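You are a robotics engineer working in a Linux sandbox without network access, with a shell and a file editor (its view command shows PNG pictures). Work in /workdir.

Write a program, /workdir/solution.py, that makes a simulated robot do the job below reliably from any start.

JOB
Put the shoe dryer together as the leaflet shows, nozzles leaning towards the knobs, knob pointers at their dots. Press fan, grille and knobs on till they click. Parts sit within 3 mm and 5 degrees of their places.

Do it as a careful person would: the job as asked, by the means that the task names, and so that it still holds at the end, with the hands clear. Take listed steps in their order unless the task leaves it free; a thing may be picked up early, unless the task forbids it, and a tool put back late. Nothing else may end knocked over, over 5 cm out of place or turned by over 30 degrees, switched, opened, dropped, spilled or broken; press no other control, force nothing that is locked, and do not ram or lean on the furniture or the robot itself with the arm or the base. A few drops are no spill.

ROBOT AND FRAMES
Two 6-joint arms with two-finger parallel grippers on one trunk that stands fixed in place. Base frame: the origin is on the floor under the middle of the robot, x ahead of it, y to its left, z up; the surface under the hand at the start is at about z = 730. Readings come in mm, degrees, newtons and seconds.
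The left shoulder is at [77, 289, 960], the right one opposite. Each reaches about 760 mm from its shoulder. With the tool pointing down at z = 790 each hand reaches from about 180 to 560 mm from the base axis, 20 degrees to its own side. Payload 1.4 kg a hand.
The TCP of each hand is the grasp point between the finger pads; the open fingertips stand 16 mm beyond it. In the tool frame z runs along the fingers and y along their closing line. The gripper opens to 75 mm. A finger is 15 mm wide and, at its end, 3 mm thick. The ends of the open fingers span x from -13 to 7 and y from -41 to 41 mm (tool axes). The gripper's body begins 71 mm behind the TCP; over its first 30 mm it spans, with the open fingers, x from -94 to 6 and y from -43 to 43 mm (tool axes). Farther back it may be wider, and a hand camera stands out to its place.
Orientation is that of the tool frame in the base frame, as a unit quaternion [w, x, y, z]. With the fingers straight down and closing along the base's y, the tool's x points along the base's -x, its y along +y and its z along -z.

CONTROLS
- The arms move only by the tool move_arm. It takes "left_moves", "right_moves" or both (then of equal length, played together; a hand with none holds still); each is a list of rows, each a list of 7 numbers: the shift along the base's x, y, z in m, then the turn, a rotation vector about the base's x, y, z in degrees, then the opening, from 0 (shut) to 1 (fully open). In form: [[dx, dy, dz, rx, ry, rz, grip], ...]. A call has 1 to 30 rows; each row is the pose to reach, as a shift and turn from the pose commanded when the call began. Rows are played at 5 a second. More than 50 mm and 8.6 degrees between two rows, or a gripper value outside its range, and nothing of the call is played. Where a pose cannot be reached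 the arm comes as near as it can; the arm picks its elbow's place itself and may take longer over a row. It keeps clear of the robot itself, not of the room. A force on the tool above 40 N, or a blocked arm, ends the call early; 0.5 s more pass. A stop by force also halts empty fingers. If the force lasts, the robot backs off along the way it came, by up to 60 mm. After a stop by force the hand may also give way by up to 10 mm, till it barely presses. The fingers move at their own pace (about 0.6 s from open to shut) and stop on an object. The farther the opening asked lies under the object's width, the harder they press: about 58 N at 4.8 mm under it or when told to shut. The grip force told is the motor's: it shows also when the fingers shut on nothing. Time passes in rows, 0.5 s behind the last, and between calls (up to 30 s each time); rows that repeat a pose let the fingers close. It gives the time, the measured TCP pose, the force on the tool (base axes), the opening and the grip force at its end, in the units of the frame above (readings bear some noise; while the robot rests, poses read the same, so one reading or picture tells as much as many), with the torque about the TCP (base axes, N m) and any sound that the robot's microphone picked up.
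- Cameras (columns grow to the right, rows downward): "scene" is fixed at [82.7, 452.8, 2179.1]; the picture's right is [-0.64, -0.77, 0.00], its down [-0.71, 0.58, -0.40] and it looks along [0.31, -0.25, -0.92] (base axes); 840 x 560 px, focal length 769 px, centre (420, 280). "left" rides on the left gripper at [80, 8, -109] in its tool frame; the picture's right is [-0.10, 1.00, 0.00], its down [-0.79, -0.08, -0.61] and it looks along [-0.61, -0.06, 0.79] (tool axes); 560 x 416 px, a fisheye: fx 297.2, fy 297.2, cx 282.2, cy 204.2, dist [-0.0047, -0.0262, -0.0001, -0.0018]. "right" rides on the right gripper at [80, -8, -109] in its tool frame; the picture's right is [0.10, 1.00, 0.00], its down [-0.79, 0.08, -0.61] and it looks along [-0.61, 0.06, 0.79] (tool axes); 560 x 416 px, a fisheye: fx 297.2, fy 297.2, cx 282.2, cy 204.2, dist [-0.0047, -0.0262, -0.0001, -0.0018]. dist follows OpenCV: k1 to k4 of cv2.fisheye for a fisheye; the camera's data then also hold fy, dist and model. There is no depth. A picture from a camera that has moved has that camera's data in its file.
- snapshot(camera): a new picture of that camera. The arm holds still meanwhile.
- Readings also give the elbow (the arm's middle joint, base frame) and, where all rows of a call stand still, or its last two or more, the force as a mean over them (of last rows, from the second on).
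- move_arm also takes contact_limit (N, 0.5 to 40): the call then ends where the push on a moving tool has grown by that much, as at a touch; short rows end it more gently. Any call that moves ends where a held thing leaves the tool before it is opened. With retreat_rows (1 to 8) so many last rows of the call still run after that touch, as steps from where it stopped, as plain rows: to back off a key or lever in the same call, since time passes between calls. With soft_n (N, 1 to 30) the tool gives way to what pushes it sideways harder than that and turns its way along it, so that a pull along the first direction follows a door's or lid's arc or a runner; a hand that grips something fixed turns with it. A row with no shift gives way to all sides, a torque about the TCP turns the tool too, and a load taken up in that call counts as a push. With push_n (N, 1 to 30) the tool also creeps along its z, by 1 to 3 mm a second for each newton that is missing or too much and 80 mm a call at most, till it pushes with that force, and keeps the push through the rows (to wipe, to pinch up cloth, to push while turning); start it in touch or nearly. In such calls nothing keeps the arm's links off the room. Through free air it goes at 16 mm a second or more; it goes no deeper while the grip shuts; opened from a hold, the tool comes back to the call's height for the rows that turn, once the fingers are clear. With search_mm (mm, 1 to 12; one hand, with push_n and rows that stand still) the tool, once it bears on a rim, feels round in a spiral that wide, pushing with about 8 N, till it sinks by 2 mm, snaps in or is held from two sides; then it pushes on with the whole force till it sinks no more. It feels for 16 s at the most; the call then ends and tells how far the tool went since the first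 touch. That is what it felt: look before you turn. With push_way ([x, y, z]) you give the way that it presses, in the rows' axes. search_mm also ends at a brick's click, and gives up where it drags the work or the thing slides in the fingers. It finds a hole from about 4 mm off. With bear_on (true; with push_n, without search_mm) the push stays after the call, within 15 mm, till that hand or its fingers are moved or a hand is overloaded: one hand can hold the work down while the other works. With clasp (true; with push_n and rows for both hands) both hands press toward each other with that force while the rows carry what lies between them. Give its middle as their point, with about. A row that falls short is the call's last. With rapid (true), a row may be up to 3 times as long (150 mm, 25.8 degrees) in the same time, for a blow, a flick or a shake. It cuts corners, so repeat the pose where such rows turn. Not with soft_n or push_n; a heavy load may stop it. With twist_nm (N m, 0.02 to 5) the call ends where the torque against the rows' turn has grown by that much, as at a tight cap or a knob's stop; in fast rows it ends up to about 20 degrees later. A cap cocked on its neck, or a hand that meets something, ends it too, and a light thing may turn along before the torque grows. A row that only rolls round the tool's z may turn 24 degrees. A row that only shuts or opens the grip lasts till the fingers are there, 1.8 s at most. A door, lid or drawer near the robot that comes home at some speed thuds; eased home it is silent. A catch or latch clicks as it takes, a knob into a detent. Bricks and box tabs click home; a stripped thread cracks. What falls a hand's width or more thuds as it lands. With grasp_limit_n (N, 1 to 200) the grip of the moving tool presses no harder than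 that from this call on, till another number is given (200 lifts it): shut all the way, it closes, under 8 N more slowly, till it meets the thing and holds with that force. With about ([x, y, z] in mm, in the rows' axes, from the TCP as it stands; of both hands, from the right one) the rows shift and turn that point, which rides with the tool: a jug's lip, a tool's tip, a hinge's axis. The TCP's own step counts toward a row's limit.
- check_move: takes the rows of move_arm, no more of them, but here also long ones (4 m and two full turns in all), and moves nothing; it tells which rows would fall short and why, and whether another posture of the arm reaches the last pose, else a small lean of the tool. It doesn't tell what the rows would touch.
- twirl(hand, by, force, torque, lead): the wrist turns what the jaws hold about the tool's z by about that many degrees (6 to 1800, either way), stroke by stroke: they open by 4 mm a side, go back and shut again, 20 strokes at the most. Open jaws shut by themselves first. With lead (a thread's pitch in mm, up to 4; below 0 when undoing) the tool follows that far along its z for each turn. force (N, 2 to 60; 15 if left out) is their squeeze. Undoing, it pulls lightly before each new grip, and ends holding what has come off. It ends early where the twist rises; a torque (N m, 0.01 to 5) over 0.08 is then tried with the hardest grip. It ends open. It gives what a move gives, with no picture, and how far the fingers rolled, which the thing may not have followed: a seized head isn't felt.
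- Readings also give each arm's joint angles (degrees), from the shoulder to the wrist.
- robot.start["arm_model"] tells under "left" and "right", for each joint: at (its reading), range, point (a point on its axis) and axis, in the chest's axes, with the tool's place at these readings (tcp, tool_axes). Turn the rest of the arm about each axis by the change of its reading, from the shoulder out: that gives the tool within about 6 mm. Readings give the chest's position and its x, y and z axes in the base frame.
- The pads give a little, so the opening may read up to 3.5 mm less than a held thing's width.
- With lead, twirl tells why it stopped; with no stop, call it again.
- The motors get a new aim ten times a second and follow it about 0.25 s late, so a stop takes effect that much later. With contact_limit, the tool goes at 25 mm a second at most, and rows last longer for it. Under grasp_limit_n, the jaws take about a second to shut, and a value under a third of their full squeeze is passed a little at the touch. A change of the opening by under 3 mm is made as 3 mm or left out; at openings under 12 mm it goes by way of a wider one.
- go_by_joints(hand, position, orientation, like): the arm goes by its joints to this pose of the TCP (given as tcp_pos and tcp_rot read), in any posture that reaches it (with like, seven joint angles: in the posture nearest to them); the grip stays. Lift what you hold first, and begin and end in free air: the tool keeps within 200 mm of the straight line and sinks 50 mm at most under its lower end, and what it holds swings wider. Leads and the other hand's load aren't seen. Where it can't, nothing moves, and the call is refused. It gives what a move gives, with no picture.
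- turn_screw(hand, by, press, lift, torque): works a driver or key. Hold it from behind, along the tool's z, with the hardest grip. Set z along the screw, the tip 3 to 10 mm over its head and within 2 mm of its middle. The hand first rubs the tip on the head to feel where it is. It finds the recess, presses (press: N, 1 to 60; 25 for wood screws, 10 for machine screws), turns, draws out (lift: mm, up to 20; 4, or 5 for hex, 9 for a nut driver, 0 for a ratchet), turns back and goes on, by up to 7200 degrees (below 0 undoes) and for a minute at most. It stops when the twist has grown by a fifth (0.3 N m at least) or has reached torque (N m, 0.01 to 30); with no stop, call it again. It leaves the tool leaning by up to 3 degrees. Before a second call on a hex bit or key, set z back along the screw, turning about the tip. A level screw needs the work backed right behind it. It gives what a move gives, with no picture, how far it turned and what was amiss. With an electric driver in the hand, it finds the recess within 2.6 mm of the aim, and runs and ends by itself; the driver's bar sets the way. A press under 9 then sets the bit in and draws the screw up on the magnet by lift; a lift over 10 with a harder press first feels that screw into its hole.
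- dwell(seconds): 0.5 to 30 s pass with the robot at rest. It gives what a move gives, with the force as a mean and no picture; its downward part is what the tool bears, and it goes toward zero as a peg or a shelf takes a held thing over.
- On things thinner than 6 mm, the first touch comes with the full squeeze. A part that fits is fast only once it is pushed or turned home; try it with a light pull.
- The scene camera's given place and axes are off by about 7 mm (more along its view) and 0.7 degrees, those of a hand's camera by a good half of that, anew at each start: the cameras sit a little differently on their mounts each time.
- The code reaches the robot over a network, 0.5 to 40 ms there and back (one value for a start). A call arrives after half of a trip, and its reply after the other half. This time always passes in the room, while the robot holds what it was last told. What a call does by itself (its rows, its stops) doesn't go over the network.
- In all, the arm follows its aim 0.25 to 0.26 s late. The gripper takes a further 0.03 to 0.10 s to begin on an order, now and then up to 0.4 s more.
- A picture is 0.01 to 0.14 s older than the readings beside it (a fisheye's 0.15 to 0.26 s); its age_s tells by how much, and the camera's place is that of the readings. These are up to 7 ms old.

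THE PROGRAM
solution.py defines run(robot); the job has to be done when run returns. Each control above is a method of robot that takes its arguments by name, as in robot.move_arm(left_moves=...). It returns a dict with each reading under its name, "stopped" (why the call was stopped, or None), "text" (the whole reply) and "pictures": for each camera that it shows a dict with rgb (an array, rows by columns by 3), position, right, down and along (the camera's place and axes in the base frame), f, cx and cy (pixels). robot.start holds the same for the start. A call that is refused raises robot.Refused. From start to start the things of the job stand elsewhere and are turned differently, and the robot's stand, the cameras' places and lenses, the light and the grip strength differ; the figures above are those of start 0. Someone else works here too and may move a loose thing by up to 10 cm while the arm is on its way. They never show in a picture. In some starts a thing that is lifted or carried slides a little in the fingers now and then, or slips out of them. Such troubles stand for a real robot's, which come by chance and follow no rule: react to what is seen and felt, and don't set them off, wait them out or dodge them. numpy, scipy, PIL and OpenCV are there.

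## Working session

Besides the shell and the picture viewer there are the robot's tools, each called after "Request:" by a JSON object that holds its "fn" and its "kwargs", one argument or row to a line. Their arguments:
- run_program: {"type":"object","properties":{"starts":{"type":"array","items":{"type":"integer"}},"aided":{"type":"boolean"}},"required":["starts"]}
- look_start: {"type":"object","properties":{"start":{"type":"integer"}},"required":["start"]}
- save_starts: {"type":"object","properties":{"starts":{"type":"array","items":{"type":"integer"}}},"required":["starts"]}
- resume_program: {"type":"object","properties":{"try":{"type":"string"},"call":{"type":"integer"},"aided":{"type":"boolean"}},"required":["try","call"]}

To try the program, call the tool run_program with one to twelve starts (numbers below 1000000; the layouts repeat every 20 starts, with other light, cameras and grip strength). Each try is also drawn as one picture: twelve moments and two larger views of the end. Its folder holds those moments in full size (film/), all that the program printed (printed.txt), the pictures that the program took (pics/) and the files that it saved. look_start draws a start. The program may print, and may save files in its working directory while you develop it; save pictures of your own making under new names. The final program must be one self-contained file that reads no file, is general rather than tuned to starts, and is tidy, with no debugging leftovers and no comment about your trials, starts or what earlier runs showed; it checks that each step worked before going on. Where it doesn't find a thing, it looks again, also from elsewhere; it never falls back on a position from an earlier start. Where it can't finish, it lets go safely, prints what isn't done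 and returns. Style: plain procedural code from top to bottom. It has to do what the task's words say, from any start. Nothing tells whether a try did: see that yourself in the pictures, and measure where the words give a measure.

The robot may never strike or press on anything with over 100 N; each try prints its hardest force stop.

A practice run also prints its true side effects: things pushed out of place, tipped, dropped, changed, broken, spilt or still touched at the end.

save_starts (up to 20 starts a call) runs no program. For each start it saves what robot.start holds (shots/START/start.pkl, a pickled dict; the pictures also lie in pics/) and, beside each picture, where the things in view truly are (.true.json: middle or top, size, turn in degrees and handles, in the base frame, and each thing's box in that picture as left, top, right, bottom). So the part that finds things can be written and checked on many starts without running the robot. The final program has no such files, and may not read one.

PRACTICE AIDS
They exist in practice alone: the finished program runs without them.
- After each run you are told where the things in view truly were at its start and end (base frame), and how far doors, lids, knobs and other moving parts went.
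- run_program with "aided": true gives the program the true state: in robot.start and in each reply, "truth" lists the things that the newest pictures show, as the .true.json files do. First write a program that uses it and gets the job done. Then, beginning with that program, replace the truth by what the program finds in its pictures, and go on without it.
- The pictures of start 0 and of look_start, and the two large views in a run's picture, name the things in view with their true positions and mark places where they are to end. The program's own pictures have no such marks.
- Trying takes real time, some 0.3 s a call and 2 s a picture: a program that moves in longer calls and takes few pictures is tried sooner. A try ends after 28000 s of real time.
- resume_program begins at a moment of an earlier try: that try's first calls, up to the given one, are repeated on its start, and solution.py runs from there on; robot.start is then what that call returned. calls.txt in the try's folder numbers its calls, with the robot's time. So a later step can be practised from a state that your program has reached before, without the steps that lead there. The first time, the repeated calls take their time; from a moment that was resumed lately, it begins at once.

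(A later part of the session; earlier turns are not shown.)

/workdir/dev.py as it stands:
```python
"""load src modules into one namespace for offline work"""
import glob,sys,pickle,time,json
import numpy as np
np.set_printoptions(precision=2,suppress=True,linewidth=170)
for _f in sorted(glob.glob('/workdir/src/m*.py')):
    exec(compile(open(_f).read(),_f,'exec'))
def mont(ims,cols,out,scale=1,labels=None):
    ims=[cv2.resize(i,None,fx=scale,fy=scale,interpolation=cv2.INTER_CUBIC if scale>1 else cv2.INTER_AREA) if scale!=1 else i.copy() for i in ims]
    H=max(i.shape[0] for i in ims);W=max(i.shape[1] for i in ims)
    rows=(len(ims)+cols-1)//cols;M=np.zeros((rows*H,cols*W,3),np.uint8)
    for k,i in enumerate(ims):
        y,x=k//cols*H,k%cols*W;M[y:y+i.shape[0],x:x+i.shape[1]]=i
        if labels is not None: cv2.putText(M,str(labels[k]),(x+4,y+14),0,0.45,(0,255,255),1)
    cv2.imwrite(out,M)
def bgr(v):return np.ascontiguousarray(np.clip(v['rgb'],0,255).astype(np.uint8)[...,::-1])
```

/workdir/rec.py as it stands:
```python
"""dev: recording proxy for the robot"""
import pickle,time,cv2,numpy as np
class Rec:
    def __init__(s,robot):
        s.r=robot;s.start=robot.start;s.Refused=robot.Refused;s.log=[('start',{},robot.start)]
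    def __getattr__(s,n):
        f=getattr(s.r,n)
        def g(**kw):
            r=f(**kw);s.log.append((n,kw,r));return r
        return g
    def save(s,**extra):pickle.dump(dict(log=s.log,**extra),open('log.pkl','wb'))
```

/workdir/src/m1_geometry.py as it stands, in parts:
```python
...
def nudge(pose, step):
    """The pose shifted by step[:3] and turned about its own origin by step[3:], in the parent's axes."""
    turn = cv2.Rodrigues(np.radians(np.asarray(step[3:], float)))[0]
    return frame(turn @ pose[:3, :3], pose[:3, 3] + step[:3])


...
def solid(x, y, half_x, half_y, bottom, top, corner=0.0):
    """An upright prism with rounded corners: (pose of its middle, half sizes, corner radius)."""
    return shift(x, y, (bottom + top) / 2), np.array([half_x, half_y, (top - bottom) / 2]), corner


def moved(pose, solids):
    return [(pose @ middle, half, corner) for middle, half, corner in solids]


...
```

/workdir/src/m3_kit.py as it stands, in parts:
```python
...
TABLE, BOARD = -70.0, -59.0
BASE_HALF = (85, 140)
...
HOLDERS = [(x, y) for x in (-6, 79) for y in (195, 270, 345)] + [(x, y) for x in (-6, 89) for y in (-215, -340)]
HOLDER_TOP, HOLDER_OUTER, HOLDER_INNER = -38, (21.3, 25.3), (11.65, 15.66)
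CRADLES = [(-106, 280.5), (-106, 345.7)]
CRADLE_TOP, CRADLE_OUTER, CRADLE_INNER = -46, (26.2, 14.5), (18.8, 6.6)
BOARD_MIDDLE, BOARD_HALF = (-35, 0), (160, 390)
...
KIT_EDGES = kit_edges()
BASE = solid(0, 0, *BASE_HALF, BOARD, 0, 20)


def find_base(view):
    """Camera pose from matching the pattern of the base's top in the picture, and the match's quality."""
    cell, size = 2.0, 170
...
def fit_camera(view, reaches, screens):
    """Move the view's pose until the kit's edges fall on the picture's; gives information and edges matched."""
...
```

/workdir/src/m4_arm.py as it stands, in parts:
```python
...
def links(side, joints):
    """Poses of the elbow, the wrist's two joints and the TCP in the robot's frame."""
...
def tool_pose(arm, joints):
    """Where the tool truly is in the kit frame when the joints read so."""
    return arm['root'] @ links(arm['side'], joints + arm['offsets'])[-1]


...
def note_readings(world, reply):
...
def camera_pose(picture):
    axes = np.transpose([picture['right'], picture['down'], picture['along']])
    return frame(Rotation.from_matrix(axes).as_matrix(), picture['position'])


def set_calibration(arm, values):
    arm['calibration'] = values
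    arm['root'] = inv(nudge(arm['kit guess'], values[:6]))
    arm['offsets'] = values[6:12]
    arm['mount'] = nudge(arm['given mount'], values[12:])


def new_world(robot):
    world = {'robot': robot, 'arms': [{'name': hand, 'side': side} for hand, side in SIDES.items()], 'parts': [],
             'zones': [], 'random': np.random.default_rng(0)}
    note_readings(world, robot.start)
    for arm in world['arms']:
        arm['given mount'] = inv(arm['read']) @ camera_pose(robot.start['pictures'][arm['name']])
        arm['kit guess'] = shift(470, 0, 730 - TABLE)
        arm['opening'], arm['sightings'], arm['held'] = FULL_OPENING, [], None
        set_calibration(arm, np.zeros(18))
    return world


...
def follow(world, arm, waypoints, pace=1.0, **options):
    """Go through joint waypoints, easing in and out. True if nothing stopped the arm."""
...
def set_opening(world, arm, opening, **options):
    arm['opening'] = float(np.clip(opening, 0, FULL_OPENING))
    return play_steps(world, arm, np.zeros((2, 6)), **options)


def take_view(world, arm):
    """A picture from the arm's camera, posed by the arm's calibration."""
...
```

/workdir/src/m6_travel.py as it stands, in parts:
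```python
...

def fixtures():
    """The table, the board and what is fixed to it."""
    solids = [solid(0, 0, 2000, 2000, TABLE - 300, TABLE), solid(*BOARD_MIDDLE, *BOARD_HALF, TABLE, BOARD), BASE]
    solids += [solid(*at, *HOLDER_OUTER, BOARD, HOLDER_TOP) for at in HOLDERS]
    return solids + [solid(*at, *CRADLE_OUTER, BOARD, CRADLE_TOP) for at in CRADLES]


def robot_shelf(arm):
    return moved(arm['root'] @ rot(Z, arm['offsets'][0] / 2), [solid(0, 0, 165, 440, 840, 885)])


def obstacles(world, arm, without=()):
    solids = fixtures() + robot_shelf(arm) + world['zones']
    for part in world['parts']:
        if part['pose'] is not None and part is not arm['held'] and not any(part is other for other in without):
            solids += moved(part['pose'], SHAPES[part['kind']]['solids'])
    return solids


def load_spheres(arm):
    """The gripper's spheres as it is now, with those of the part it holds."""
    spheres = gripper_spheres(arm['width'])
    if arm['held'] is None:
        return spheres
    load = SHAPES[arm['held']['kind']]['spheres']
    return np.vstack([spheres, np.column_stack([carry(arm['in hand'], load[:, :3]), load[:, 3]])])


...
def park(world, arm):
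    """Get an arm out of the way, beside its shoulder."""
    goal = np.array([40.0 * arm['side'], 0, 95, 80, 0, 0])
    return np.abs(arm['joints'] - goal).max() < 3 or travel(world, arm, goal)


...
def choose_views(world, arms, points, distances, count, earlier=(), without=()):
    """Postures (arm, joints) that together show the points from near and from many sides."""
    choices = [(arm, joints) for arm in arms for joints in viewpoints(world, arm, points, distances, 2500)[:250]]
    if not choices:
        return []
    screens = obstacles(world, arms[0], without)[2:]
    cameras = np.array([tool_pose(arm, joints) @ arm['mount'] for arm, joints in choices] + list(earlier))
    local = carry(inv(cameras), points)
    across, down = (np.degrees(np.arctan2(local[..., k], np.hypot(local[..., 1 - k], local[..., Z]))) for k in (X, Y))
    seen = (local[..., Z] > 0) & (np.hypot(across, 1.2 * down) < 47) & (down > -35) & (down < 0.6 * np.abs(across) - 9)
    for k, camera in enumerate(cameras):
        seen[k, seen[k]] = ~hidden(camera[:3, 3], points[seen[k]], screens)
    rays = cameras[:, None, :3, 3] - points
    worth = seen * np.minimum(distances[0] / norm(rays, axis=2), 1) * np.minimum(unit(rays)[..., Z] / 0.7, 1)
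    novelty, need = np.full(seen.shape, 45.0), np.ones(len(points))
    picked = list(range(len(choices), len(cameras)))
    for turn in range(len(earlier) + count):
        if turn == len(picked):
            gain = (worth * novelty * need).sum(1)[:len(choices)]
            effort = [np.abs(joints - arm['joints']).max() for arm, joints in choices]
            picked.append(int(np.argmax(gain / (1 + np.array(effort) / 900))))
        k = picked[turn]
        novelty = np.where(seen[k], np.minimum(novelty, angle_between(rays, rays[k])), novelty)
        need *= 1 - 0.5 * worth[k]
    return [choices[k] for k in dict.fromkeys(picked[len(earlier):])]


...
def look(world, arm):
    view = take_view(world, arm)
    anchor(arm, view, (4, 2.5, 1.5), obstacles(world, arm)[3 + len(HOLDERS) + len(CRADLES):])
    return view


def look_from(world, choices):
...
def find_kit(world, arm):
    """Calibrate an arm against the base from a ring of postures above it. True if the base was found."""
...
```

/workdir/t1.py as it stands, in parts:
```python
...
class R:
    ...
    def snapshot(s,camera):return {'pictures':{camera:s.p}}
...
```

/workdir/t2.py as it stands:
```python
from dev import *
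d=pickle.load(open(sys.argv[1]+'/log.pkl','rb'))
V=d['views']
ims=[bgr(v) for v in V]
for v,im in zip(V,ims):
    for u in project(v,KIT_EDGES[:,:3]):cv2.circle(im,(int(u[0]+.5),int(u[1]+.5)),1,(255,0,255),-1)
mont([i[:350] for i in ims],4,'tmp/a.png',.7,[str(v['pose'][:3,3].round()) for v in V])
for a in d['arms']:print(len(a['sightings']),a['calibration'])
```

View /workdir/tmp/a.png

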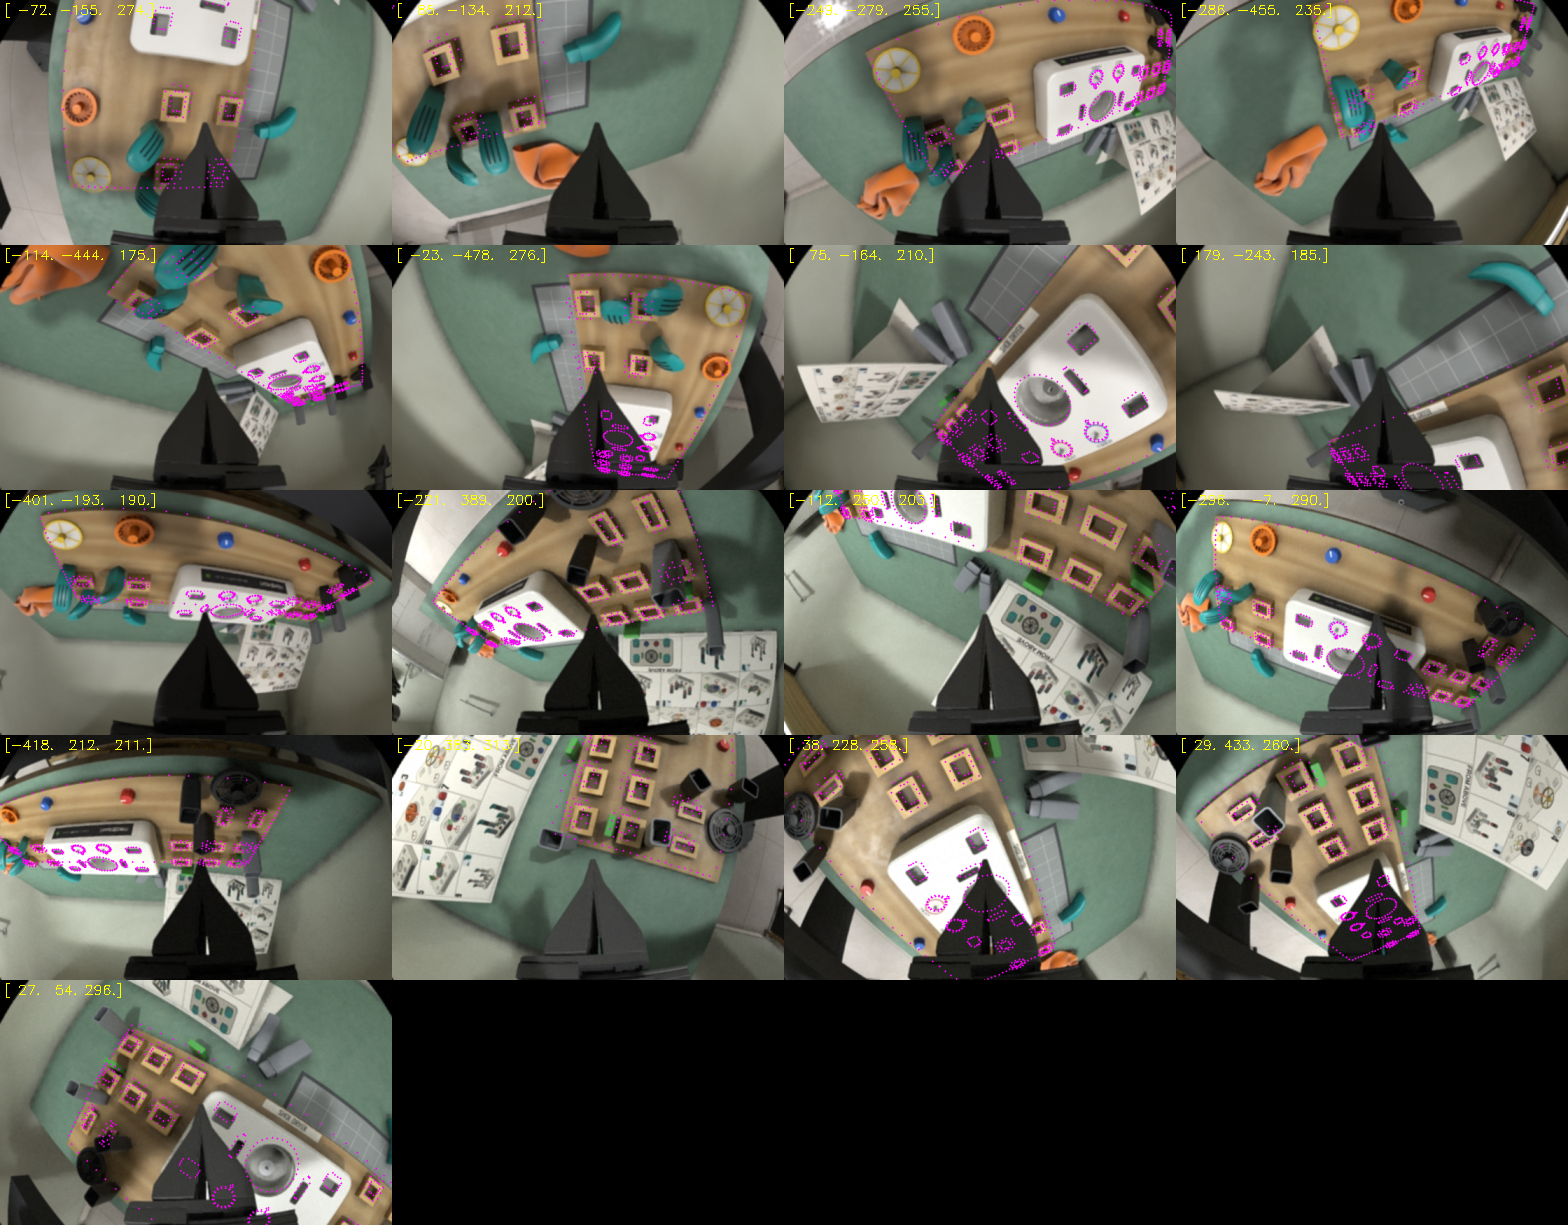

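```bash
cd /workdir; python3 - <<'EOF'
s=open('/workdir/src/m6_travel.py').read()
a=s.index('def fixtures');b=s.index('def load_spheres')
s=s[:a]+'''def robot_shelf(arm):
    return moved(arm['root'] @ rot(Z, arm['offsets'][0] / 2), [solid(0, 0, 165, 440, 840, 885)])


def loose_solids(world, without=()):
    """Solids of the leaflet and of the parts whose places are known."""
    solids = list(world['leaflet'])
    for part in world['parts']:
        if part['pose'] is not None and not any(part is other for other in without):
            solids += moved(part['pose'], SHAPES[part['kind']]['solids'])
    return solids


def obstacles(world, arm, without=()):
    return GROUND + FIXTURES + robot_shelf(arm) + world['unseen'] + loose_solids(world, without)


'''+s[b:]
s=s.replace("screens = obstacles(world, arms[0], without)[2:]","screens = FIXTURES + robot_shelf(arms[0]) + loose_solids(world, without)")
s=s.replace("obstacles(world, arm)[3 + len(HOLDERS) + len(CRADLES):]","robot_shelf(arm) + loose_solids(world)")
open('/workdir/src/m6_travel.py','w').write(s)
s=open('/workdir/src/m3_kit.py').read()
s=s.replace("""BASE = solid(0, 0, *BASE_HALF, BOARD, 0, 20)
""","""BASE = solid(0, 0, *BASE_HALF, BOARD, 0, 20)
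GROUND = [solid(0, 0, 2000, 2000, TABLE - 300, TABLE), solid(*BOARD_MIDDLE, *BOARD_HALF, TABLE, BOARD)]
FIXTURES = ([BASE] + [solid(*at, *HOLDER_OUTER, BOARD, HOLDER_TOP) for at in HOLDERS]
            + [solid(*at, *CRADLE_OUTER, BOARD, CRADLE_TOP) for at in CRADLES])
""")
open('/workdir/src/m3_kit.py','w').write(s)
s=open('/workdir/src/m4_arm.py').read()
s=s.replace("'zones': []","'unseen': [], 'leaflet': []")
open('/workdir/src/m4_arm.py','w').write(s)
EOF
cat > /workdir/solution.py <<'EOF'
import sys
sys.path.insert(0,'/workdir')
from dev import *
from rec import Rec
def run(robot):
    t=time.time();r=Rec(robot);w=new_world(r)
    w['unseen']=[solid(0,0,600,900,TABLE,50),solid(450,330,300,330,TABLE,330)]
    L,Rr=w['arms'];views=[]
    for arm in w['arms']:
        follow(w,arm,[np.array([40.0*arm['side'],0,95,80,0,0])])
    pts=np.array([[x,y,-40.] for x in range(-190,300,40) for y in range(-440,441,40) if not(abs(x)<85 and abs(y)<140)])
    for arm in w['arms']:
        if arm is Rr: Rr['kit guess']=inv(L['root']);set_calibration(Rr,Rr['calibration'])
        ok=find_kit(w,arm);print(ok,len(arm['sightings']),end=' ')
    for arm in w['arms']:set_opening(w,arm,0)
    ch=choose_views(w,w['arms'],pts,(260,360),20)
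    views=look_from(w,sorted(ch,key=lambda c:c[0]['side']))
    for arm in w['arms']:park(w,arm);print(len(arm['sightings']),end=' ')
    r.snapshot(camera='scene')
    for v in views:v['rgb']=v['rgb'].round().astype(np.uint8);v['open']=v['open'].astype(np.uint8)
    r.save(views=views,arms=w['arms']);print(len(views),round(time.time()-t))
EOF
```

```text
(no output)
```

Request:
{"fn": "run_program", "kwargs": {
  "starts": [0,12],
  "aided": true
}}

```text
start 0: the program ran to its end; ended at 121 s after 76 calls; force stops 0; side effects: none; picture: runs/008_start0/film.png
truly, at the start (base frame, mm): long duct middle [598.0, 379.0, 792.0], turned 178.0 degrees; dryer nozzle middle [701.0, -236.0, 749.0], turned -166.0 degrees; long duct middle [715.0, 108.0, 749.0], turned -178.0 degrees; dryer nozzle middle [533.0, -356.0, 784.0], turned -2.0 degrees; long duct middle [703.0, 57.0, 744.0], turned 63.0 degrees; dryer nozzle middle [451.0, -279.0, 784.0], turned -48.0 degrees; long duct middle [455.0, 334.0, 792.0], turned 98.0 degrees; dryer nozzle middle [466.0, -380.0, 784.0], turned 73.0 degrees; short duct middle [407.0, 231.0, 780.0], turned -44.0 degrees; charcoal cartridge middle [528.0, 337.0, 763.0], turned 179.0 degrees; short duct middle [311.0, 204.0, 780.0], turned -8.0 degrees; charcoal cartridge middle [633.0, 200.0, 752.0], turned -10.0 degrees; dust filter middle [353.0, -364.0, 748.0], turned 118.0 degrees; heat knob middle [340.0, 93.0, 750.0], turned -178.0 degrees; timer knob middle [332.0, -90.0, 750.0], turned 112.0 degrees; fan wheel middle [338.0, -236.0, 753.0], turned 59.0 degrees
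truly, at the end (base frame, mm): long duct middle [598.0, 379.0, 792.0], turned 178.0 degrees; dryer nozzle middle [701.0, -236.0, 749.0], turned -166.0 degrees; long duct middle [715.0, 108.0, 749.0], turned -178.0 degrees; dryer nozzle middle [533.0, -356.0, 784.0], turned -2.0 degrees; long duct middle [703.0, 57.0, 744.0], turned 63.0 degrees; dryer nozzle middle [451.0, -279.0, 784.0], turned -48.0 degrees; long duct middle [455.0, 334.0, 792.0], turned 98.0 degrees; dryer nozzle middle [466.0, -380.0, 784.0], turned 73.0 degrees; short duct middle [407.0, 231.0, 780.0], turned -44.0 degrees; charcoal cartridge middle [528.0, 337.0, 763.0], turned 179.0 degrees; short duct middle [311.0, 204.0, 780.0], turned -8.0 degrees; charcoal cartridge middle [633.0, 200.0, 752.0], turned -10.0 degrees; dust filter middle [353.0, -364.0, 748.0], turned 118.0 degrees; heat knob middle [340.0, 93.0, 750.0], turned -178.0 degrees; timer knob middle [332.0, -90.0, 750.0], turned 112.0 degrees; fan wheel middle [338.0, -236.0, 753.0], turned 59.0 degrees
True 7 True 7 17 16 20 55

start 12: the program ran to its end; ended at 119 s after 76 calls; force stops 0; side effects: none; picture: runs/008_start12/film.png
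truly, at the start (base frame, mm): long duct middle [559.0, 275.0, 782.0], turned 75.0 degrees; dryer nozzle middle [723.0, -249.0, 773.0], turned 86.0 degrees; long duct middle [594.0, 203.0, 769.0], turned 147.0 degrees; dryer nozzle middle [795.0, -378.0, 754.0], turned -124.0 degrees; long duct middle [720.0, -14.0, 781.0], turned -113.0 degrees; dryer nozzle middle [564.0, -248.0, 786.0], turned -1.0 degrees; long duct middle [494.0, 424.0, 748.0], turned -126.0 degrees; dryer nozzle middle [527.0, -356.0, 784.0], turned 29.0 degrees; short duct middle [735.0, 39.0, 744.0], turned -103.0 degrees; charcoal cartridge middle [494.0, 248.0, 763.0], turned -93.0 degrees; short duct middle [753.0, 167.0, 744.0], turned 47.0 degrees; charcoal cartridge middle [389.0, 208.0, 763.0], turned -70.0 degrees; dust filter middle [368.0, -427.0, 748.0], turned 43.0 degrees; heat knob middle [393.0, 29.0, 750.0], turned 83.0 degrees; timer knob middle [416.0, -143.0, 750.0], turned -2.0 degrees; fan wheel middle [410.0, -217.0, 753.0], turned 161.0 degrees
truly, at the end (base frame, mm): long duct middle [559.0, 275.0, 782.0], turned 75.0 degrees; dryer nozzle middle [723.0, -249.0, 773.0], turned 86.0 degrees; long duct middle [594.0, 203.0, 769.0], turned 147.0 degrees; dryer nozzle middle [795.0, -378.0, 754.0], turned -124.0 degrees; long duct middle [720.0, -14.0, 781.0], turned -113.0 degrees; dryer nozzle middle [564.0, -248.0, 786.0], turned -1.0 degrees; long duct middle [494.0, 424.0, 748.0], turned -126.0 degrees; dryer nozzle middle [527.0, -356.0, 784.0], turned 29.0 degrees; short duct middle [735.0, 39.0, 744.0], turned -103.0 degrees; charcoal cartridge middle [494.0, 248.0, 763.0], turned -93.0 degrees; short duct middle [753.0, 167.0, 744.0], turned 47.0 degrees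; charcoal cartridge middle [389.0, 208.0, 763.0], turned -70.0 degrees; dust filter middle [368.0, -427.0, 748.0], turned 43.0 degrees; heat knob middle [393.0, 29.0, 750.0], turned 83.0 degrees; timer knob middle [416.0, -143.0, 750.0], turned -2.0 degrees; fan wheel middle [410.0, -217.0, 753.0], turned 161.0 degrees
True 7 True 7 15 17 20 55
```

```bash
cd /workdir; python3 t2.py runs/008_start0;python3 t2.py runs/008_start12; cp /dev/null tmp/x; cat > t3.py <<'EOF'
from dev import *
import os
A=[]
for run in sys.argv[1:]:
  for arm in pickle.load(open(run+'/log.pkl','rb'))['arms']:
    J,Rn,S,W=(np.array(c) for c in zip(*arm['sightings']))
    e=gap(tool_pose(arm,J)@Rn@arm['mount'],S);print(np.einsum('nij,nj->ni',W,e).std(0),np.median(abs(e),0))
EOF
python3 t3.py runs/008_start*
```

```text
17 [ 28.55 -16.31  -3.52  -0.37   0.65  -0.37   0.36   0.24   0.56  -1.19   2.15  -1.52   6.77  -1.49  -4.6    0.03   0.03   0.03]
16 [-4.5   3.87  1.82  0.42  0.65  0.11 -0.13  0.78 -0.15  0.36  0.7  -2.92  5.09 -3.42 -3.58  0.43 -0.43  0.04]
15 [ 60.82 -57.13   8.28  -0.36   0.28   0.26  -0.24   0.13  -0.96   6.44  -1.91  -1.24   4.22  -1.2   -1.79  -0.18  -0.49   0.02]
17 [ 5.16  4.68  2.73  0.6   0.45 -0.09  0.09  0.48  0.15  1.57 -0.43  3.49 -0.99  2.56 -6.66  0.33 -0.25 -0.03]
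[0.75 1.51 1.33 1.15 0.61 1.36] [0.51 0.73 0.63 0.14 0.08 0.11]
[0.97 1.6  0.96 1.14 0.59 1.19] [0.54 1.01 0.46 0.13 0.14 0.13]
[1.34 1.64 1.14 1.18 1.07 1.32] [1.09 0.99 0.68 0.19 0.18 0.11]
[0.64 1.32 0.93 0.81 0.82 0.76] [0.4  0.51 0.81 0.11 0.12 0.07]
```

View /workdir/tmp/a.png

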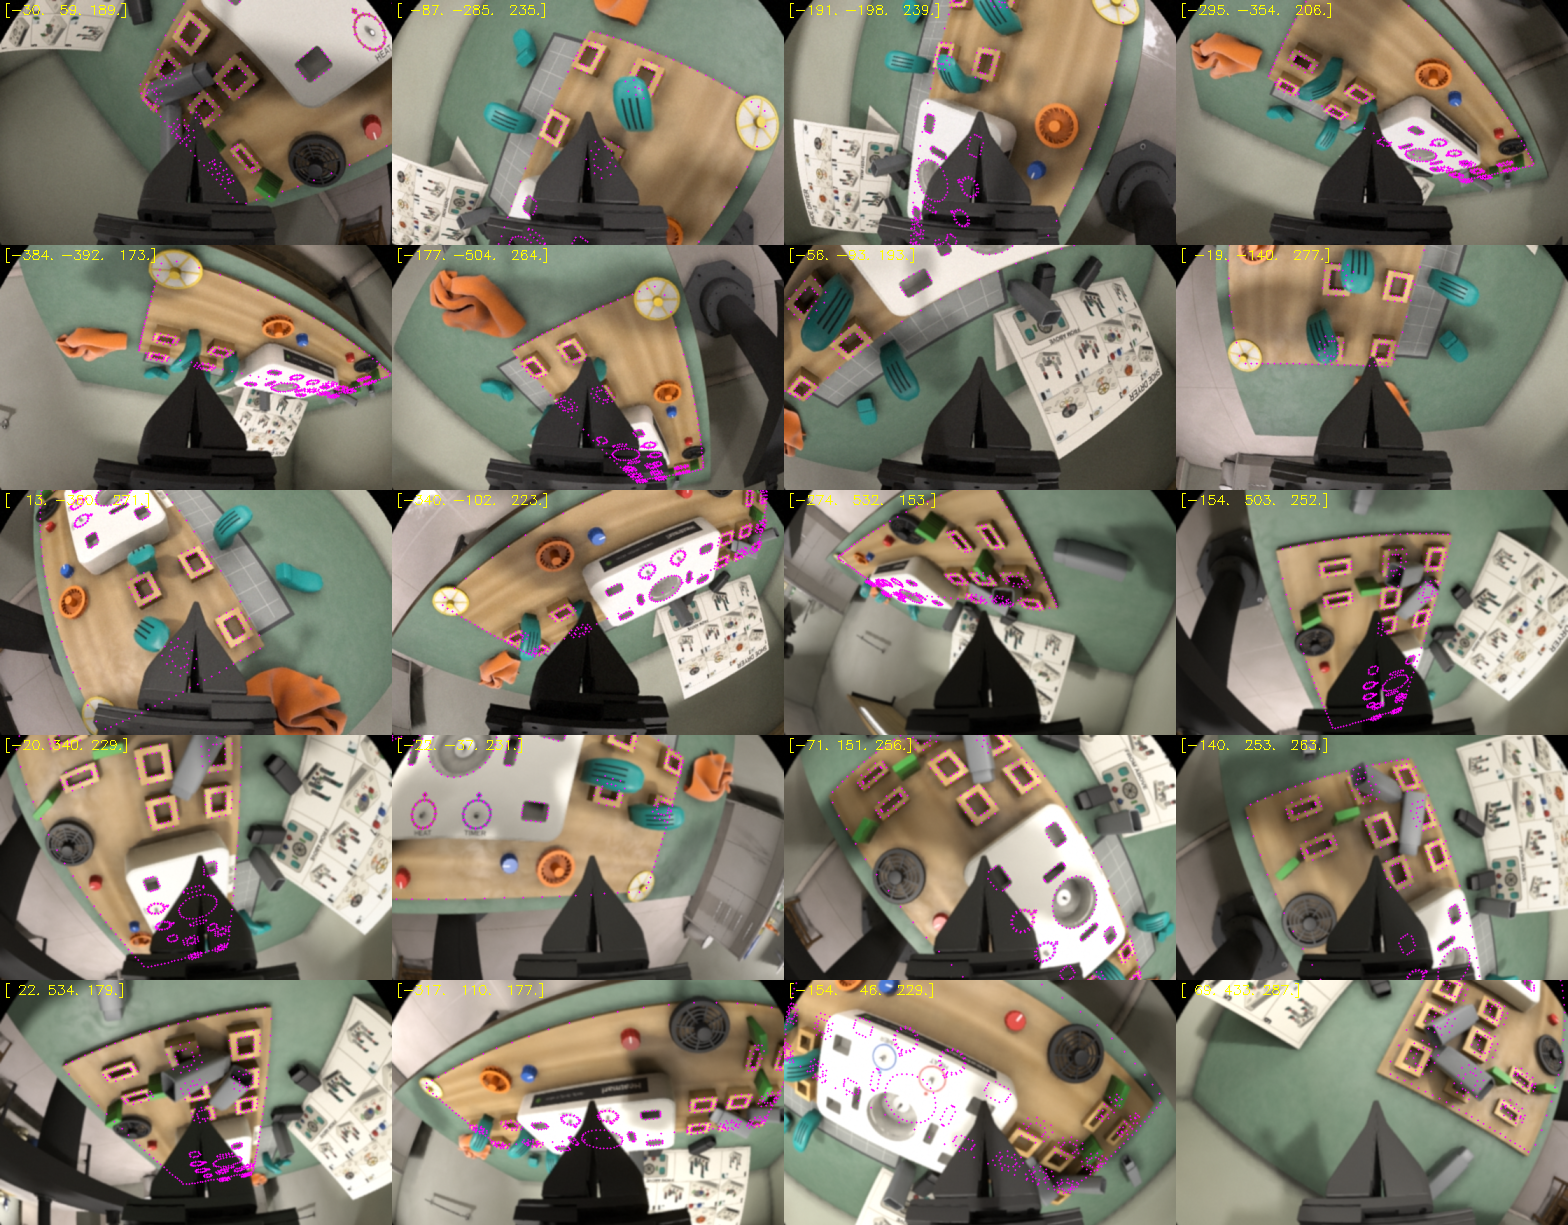

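```bash
cd /workdir; cat > t4.py <<'EOF'
from dev import *
d=pickle.load(open('runs/008_start12/log.pkl','rb'));L=d['log']
w={'arms':[{'name':h,'side':s} for h,s in SIDES.items()]}
note_readings(w,L[0][2]);cmd={a['name']:a['read'] for a in w['arms']}
for i,(n,kw,r) in enumerate(L[1:],1):
    if n=='move_arm':
        note_readings(w,r);h='left' if 'left_moves' in kw else 'right';a=w['arms'][h=='right'];row=np.array(kw[h+'_moves'][-1]);cmd[h]=nudge(cmd[h],np.r_[row[:3]*1000,row[3:6]])
        if i>52:print(i,h,len(kw[h+'_moves']),r['time'],a['joints'],r[h+'_joint angles'][2],gap(a['read'],cmd[h]),[l for l in r['text'].split('\n') if not l.startswith(('left_','right_','time','chest','head','left joints','right joints'))])
    elif i>52 and kw['camera']!='scene':
        p=r['pictures'][kw['camera']];print('    pic',p['age_s'],gap(a['read']@d['arms'][h=='right']['given mount'],camera_pose(p)))
EOF
python3 t4.py
```

```text
    pic 0.158 [ 0.86 -0.12  0.43  0.01 -0.    0.02]
54 right 10 87.5 [-40.2  -0.5  95.8  79.3   0.3  -0.5] 0.0 [ 0.44  0.68  0.99  0.37 -0.17 -0.02] []
55 left 13 90.6 [ 33.2  16.6 104.2  55.9  44.6  54.6] 0.0 [ 0.54 -0.85 -2.34 -0.11 -0.23 -0.33] []
    pic 0.23 [-0.32 -0.07 -0.68 -0.05 -0.1   0.01]
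57 left 12 93.6 [  5.5   1.8 108.2  45.7  11.4  88.2] 0.0 [-0.06 -0.25  1.6   0.42 -0.27 -0.22] []
    pic 0.262 [ 0.32 -0.59  0.55  0.02 -0.09 -0.02]
59 left 8 95.8 [-17.1  35.6  68.2  53.6   6.8  72.9] 0.0 [-1.26 -2.05 -1.25  0.1   0.49 -0.08] []
    pic 0.252 [ 0.15 -0.36  0.45 -0.03 -0.12 -0.04]
61 left 12 98.7 [-52.6  55.1  42.9  47.2   4.3 105.1] 0.0 [-0.65 -2.13 -1.69  0.27 -0.07 -0.35] []
    pic 0.241 [ 0.11 -1.24  0.13 -0.1  -0.08 -0.1 ]
63 left 10 101.3 [-44.2  44.5  66.7  62.6 -30.3  75.8] 0.0 [ 0.62  1.7   3.87 -0.05 -0.15  0.33] []
    pic 0.25 [ 0.16 -1.1   0.22  0.03 -0.15 -0.09]
65 left 6 103.1 [-38.2  24.9  99.   44.6 -38.1  65.1] 0.0 [-0.78  1.7   3.32 -0.18 -0.64  0.22] []
    pic 0.26 [ 0.44 -1.02  0.42 -0.03 -0.12  0.  ]
67 left 11 105.8 [ 10.4  51.7  45.2  79.6  24.4 108.4] 0.0 [-5.72 -0.68 -3.39 -0.67  1.52  0.02] []
    pic 0.236 [ 0.45 -0.96  0.29  0.02 -0.16 -0.  ]
69 left 18 110.0 [-46.   16.6 102.3  34.5  -2.3 -31.9] 0.0 [ 0.87 -2.18  2.75 -0.36 -0.54  0.1 ] []
    pic 0.256 [-0.33  0.07 -0.09 -0.03 -0.06 -0.11]
71 left 10 112.6 [-28.8  55.3  37.9  77.6   7.6 -62. ] 0.0 [-14.27   9.78   0.16   2.02   3.81   0.3 ] []
    pic 0.256 [-0.93 -0.46 -0.07 -0.01 -0.1  -0.07]
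73 left 14 115.9 [ 23.1  63.5  27.2  72.7  35.7 -99.6] 0.0 [-18.33  -6.73 -11.53  -2.96   6.5    0.53] []
    pic 0.234 [-0.77 -1.55 -0.15 -0.02 -0.02  0.01]
75 left 14 119.3 [ 38.5  -4.4 100.9  77.   -5.5  -6. ] 0.0 [-5.34 -2.97 -4.55 -0.43  1.07  0.01] []
```

```bash
cd /workdir; cat > t5.py <<'EOF'
from dev import *
d=pickle.load(open('runs/008_start12/log.pkl','rb'));L=d['log'];arm=d['arms'][0]
for i in (65,67,69,71,73,75):print(i,L[i][2]['left_ft_force'],L[i][2]['left_torque'],L[i][2]['left_tcp_pos'])
print(L[71][2]['text'])
for k in (16,18,19):
    v=d['views'][k];v['rgb']=v['rgb'].astype(np.float32);v['open']=v['open'].astype(np.float32);e=v['pose']
    if k==18:v['pose'],q=find_base(v)
    print(fit_camera(v,(12,12,8,5,3,2,1.5),[])[1:],gap(e,v['pose']))
    r=least_squares(lambda x:np.r_[gap(tool_pose(arm,v['joints']+x)@arm['mount'],v['pose'])*[1,1,1,4,4,4],x*.2],np.zeros(6));print(v['joints'],r.x,r.fun[:6])
for s in arm['sightings']:print(s[0],gap(tool_pose(arm,s[0])@s[1]@arm['mount'],s[2]))
EOF
python3 t5.py
```

```text
65 [-0.2, 0.3, 0.9] [0.01, 0.0, -0.04] [446.0, 167.1, 932.3]
67 [4.6, 0.6, 0.2] [0.05, 0.01, 0.04] [563.7, 361.3, 912.3]
69 [1.0, 0.1, 0.2] [-0.02, 0.0, -0.02] [335.5, -8.5, 914.9]
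71 [-6.9, 4.2, -3.2] [-0.14, -0.21, -0.01] [470.4, 5.3, 922.0]
73 [-7.8, -5.5, -2.5] [0.15, -0.3, -0.01] [628.3, 398.5, 960.2]
75 [0.7, 0.1, 1.1] [0.02, 0.06, -0.03] [235.7, 454.5, 1011.6]
time: 112.6
left_tcp_pos: [470.4, 5.3, 922.0]
left_tcp_rot: [0.008, -0.279, 0.955, -0.103]
left_ft_force: [-6.9, 4.2, -3.2]
left_torque: [-0.14, -0.21, -0.01]
left_gripper_width: 0.0
left_finger_force: 41.7
left_joint angles: [28.8, 55.3, 0.0, 37.9, 77.6, 82.4, 62.0]
left_elbow: [267.8, 186.1, 1110.1]
right_tcp_pos: [247.9, -460.0, 1018.1]
right_tcp_rot: [0.044, 0.339, 0.939, -0.019]
right_ft_force: [0.0, 0.0, -0.5]
right_torque: [-0.04, 0.02, -0.05]
right_gripper_width: 0.0
right_finger_force: 39.3
right_joint angles: [-40.2, -0.5, 0.0, 95.6, 79.3, 90.2, -0.5]
right_elbow: [74.1, -311.9, 1224.0]
left joints allow a turn about the tool's z of: [10.0, -50.0]
chest position: [0.1, -0.1, 959.9]
chest axes: [[1.0, 0.0, 0.0], [0.0, 1.0, 0.0], [0.0, 0.0, 1.0]]
(158, np.float64(0.6929824561403509)) [-1.24 -0.53  0.03  0.08 -0.18  0.1 ]
[ 10.4  51.7  45.2  79.6  24.4 108.4] [-0.28 -1.15  2.36 -1.85 -0.1  -0.44] [-0.11 -0.03 -0.05  0.05 -0.1  -0.01]
(295, np.float64(0.8939393939393939)) [ -6.94   4.26 -13.66   1.99   3.7   -0.37]
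[-28.8  55.3  37.9  77.6   7.6 -62. ] [-0.12 -0.81  5.79 -0.69  0.11  0.4 ] [-0.19  0.1  -0.08 -0.08 -0.06  0.11]
(184, np.float64(0.8251121076233184)) [-11.56  -8.45  -8.43  -0.03   0.09   0.03]
[ 23.1  63.5  27.2  72.7  35.7 -99.6] [-0.49 -8.71 18.61 -9.8  -0.03 -0.26] [-0.76 -0.44 -0.33 -0.12 -0.38  0.78]
[-25.9  22.2  73.7  72.8  -4.9 -26.1] [ 1.77 -0.01  0.29 -0.37 -0.3   0.09]
[-46.8  58.2  36.7  61.5 -27.1 -69.5] [-0.03  1.36 -1.21 -0.05  0.08 -0.04]
[ -45.3   47.7   64.2   25.9  -16.1 -105.2] [-1.54 -0.99  0.53  0.19 -0.03 -0.23]
[-24.7  50.3  62.2  26.1  31.1 -87.2] [-1.25 -0.77  0.18  0.1   0.01 -0.02]
[-20.6  45.4  56.2  53.6  35.6  38.8] [-1.04 -0.97 -0.51  0.17 -0.18 -0.04]
[-46.9  47.1  60.4  43.3 -18.2 102.1] [1.35 1.2  0.67 0.1  0.21 0.1 ]
[-28.5  38.   72.4  36.4  19.  102.4] [-0.58 -0.08  0.24  0.27  0.01 -0.02]
[ 33.2  16.6 104.2  55.9  44.6  54.6] [ 0.1  -0.97 -1.07 -0.01 -0.24  0.24]
[  5.5   1.8 108.2  45.7  11.4  88.2] [ 0.22  1.02 -0.97 -0.19 -0.03  0.21]
[-17.1  35.6  68.2  53.6   6.8  72.9] [-1.09  0.98  1.04 -0.1  -0.32  0.22]
[-52.6  55.1  42.9  47.2   4.3 105.1] [ 1.2   1.93 -0.25  0.2  -0.04  0.1 ]
[-44.2  44.5  66.7  62.6 -30.3  75.8] [ 0.88 -1.43 -0.68 -0.26  0.41 -0.33]
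[-38.2  24.9  99.   44.6 -38.1  65.1] [-0.1   0.62  0.87 -0.33  0.29 -0.48]
[ 10.4  51.7  45.2  79.6  24.4 108.4] [-1.55 -1.37 -0.81  0.2  -0.3   0.16]
[-46.   16.6 102.3  34.5  -2.3 -31.9] [ 1.63  1.1   1.35 -0.13  0.14  0.11]
```

```bash
cd /workdir; cat > /workdir/solution.py <<'EOF'
import sys
sys.path.insert(0,'/workdir')
from dev import *
from rec import Rec
def run(robot):
    t=time.time();r=Rec(robot);w=new_world(r);L,Rr=w['arms']
    old=pickle.load(open('/workdir/runs/008_start12/log.pkl','rb'))['arms'][0];L.update(old);note_readings(w,robot.start)
    for arm in w['arms']:follow(w,arm,[np.array([40.0*arm['side'],0,95,80,0,0])])
    a0=np.array([-28.8,35,70,60,7.6,-62.]);follow(w,L,[a0])
    for name,a1 in (('j4',[-28.8,35,70,92,7.6,-62.]),('j3',[-28.8,70,14,55,7.6,-62.]),('both',[-28.8,58,33,86,7.6,-62.])):
        path=np.linspace(a0,a1,17)[1:];st=gap(links(1,L['joints'])[-1],links(1,path)[-1])
        c=r.check_move(left_moves=[[*(s[:3]/1000),*s[3:],1] for s in st.tolist() for s in [np.array(s)]] and np.column_stack([st[:,:3]/1000,st[:,3:],np.ones(len(st))]).tolist())
        print(name,{k:v for k,v in c.items() if k!='pictures'})
    follow(w,L,[np.array([-28.8,55.3,37.9,81.5,7.6,-62.])])
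    for k in range(4):
        v=take_view(w,L);e=v['pose'];v['pose'],q=find_base(v);fit_camera(v,(8,5,3,2,1.5),[]);print(L['joints'],L['force'],gap(e,v['pose']))
        note_readings(w,r.dwell(seconds=.5))
    r.save()
EOF
```

```text
(no output)
```

Request:
{"fn": "run_program", "kwargs": {
  "starts": [12]
}}

```text
start 12: the program ran to its end; ended at 15 s after 15 calls; force stops 0; side effects: none; picture: runs/009_start12/film.png
truly, at the start (base frame, mm): long duct middle [559.0, 275.0, 782.0], turned 75.0 degrees; dryer nozzle middle [723.0, -249.0, 773.0], turned 86.0 degrees; long duct middle [594.0, 203.0, 769.0], turned 147.0 degrees; dryer nozzle middle [795.0, -378.0, 754.0], turned -124.0 degrees; long duct middle [720.0, -14.0, 781.0], turned -113.0 degrees; dryer nozzle middle [564.0, -248.0, 786.0], turned -1.0 degrees; long duct middle [494.0, 424.0, 748.0], turned -126.0 degrees; dryer nozzle middle [527.0, -356.0, 784.0], turned 29.0 degrees; short duct middle [735.0, 39.0, 744.0], turned -103.0 degrees; charcoal cartridge middle [494.0, 248.0, 763.0], turned -93.0 degrees; short duct middle [753.0, 167.0, 744.0], turned 47.0 degrees; charcoal cartridge middle [389.0, 208.0, 763.0], turned -70.0 degrees; dust filter middle [368.0, -427.0, 748.0], turned 43.0 degrees; heat knob middle [393.0, 29.0, 750.0], turned 83.0 degrees; timer knob middle [416.0, -143.0, 750.0], turned -2.0 degrees; fan wheel middle [410.0, -217.0, 753.0], turned 161.0 degrees
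truly, at the end (base frame, mm): long duct middle [559.0, 275.0, 782.0], turned 75.0 degrees; dryer nozzle middle [723.0, -249.0, 773.0], turned 86.0 degrees; long duct middle [594.0, 203.0, 769.0], turned 147.0 degrees; dryer nozzle middle [795.0, -378.0, 754.0], turned -124.0 degrees; long duct middle [720.0, -14.0, 781.0], turned -113.0 degrees; dryer nozzle middle [564.0, -248.0, 786.0], turned -1.0 degrees; long duct middle [494.0, 424.0, 748.0], turned -126.0 degrees; dryer nozzle middle [527.0, -356.0, 784.0], turned 29.0 degrees; short duct middle [735.0, 39.0, 744.0], turned -103.0 degrees; charcoal cartridge middle [494.0, 248.0, 763.0], turned -93.0 degrees; short duct middle [753.0, 167.0, 744.0], turned 47.0 degrees; charcoal cartridge middle [389.0, 208.0, 763.0], turned -70.0 degrees; dust filter middle [368.0, -427.0, 748.0], turned 43.0 degrees; heat knob middle [393.0, 29.0, 750.0], turned 83.0 degrees; timer knob middle [416.0, -143.0, 750.0], turned -2.0 degrees; fan wheel middle [410.0, -217.0, 753.0], turned 161.0 degrees
j4 {'stopped': None, 'text': 'left hand would fall short: row 15, 16 (row 15: joint 4 at its end (1 is at the shoulder); short by 5.0 mm and 1.0 degrees; no clear posture reaches the last pose from here; it does with the tool turned by [-12.0, -8.0, 4.0] degrees about the base axes)', 'left hand would fall short': 'row 15, 16 (row 15: joint 4 at its end (1 is at the shoulder); short by 5.0 mm and 1.0 degrees; no clear posture reaches the last pose from here; it does with the tool turned by [-12.0, -8.0, 4.0] degrees about the base axes)'}
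j3 {'stopped': None, 'text': 'every row is in reach', 'every row is in reach': ''}
both {'stopped': None, 'text': 'every row is in reach', 'every row is in reach': ''}
[-28.7  54.9  40.1  77.9   7.8 -61.9] [-5.8  2.8 -2.8] [-2.43  1.36 -9.34  0.93  1.52 -0.06]
[-28.7  55.   39.7  77.9   7.8 -61.9] [-3.5  1.8 -2.1] [-0.53  0.17 -1.63 -0.22 -0.59 -0.05]
[-28.7  55.   39.7  77.9   7.8 -61.9] [-3.9  1.9 -3. ] [-0.35  0.28 -1.53 -0.24 -0.55 -0.05]
[-28.7  55.   39.7  77.9   7.8 -61.9] [-3.5  1.7 -2. ] [-0.7   0.17 -1.71 -0.22 -0.62 -0.04]
```

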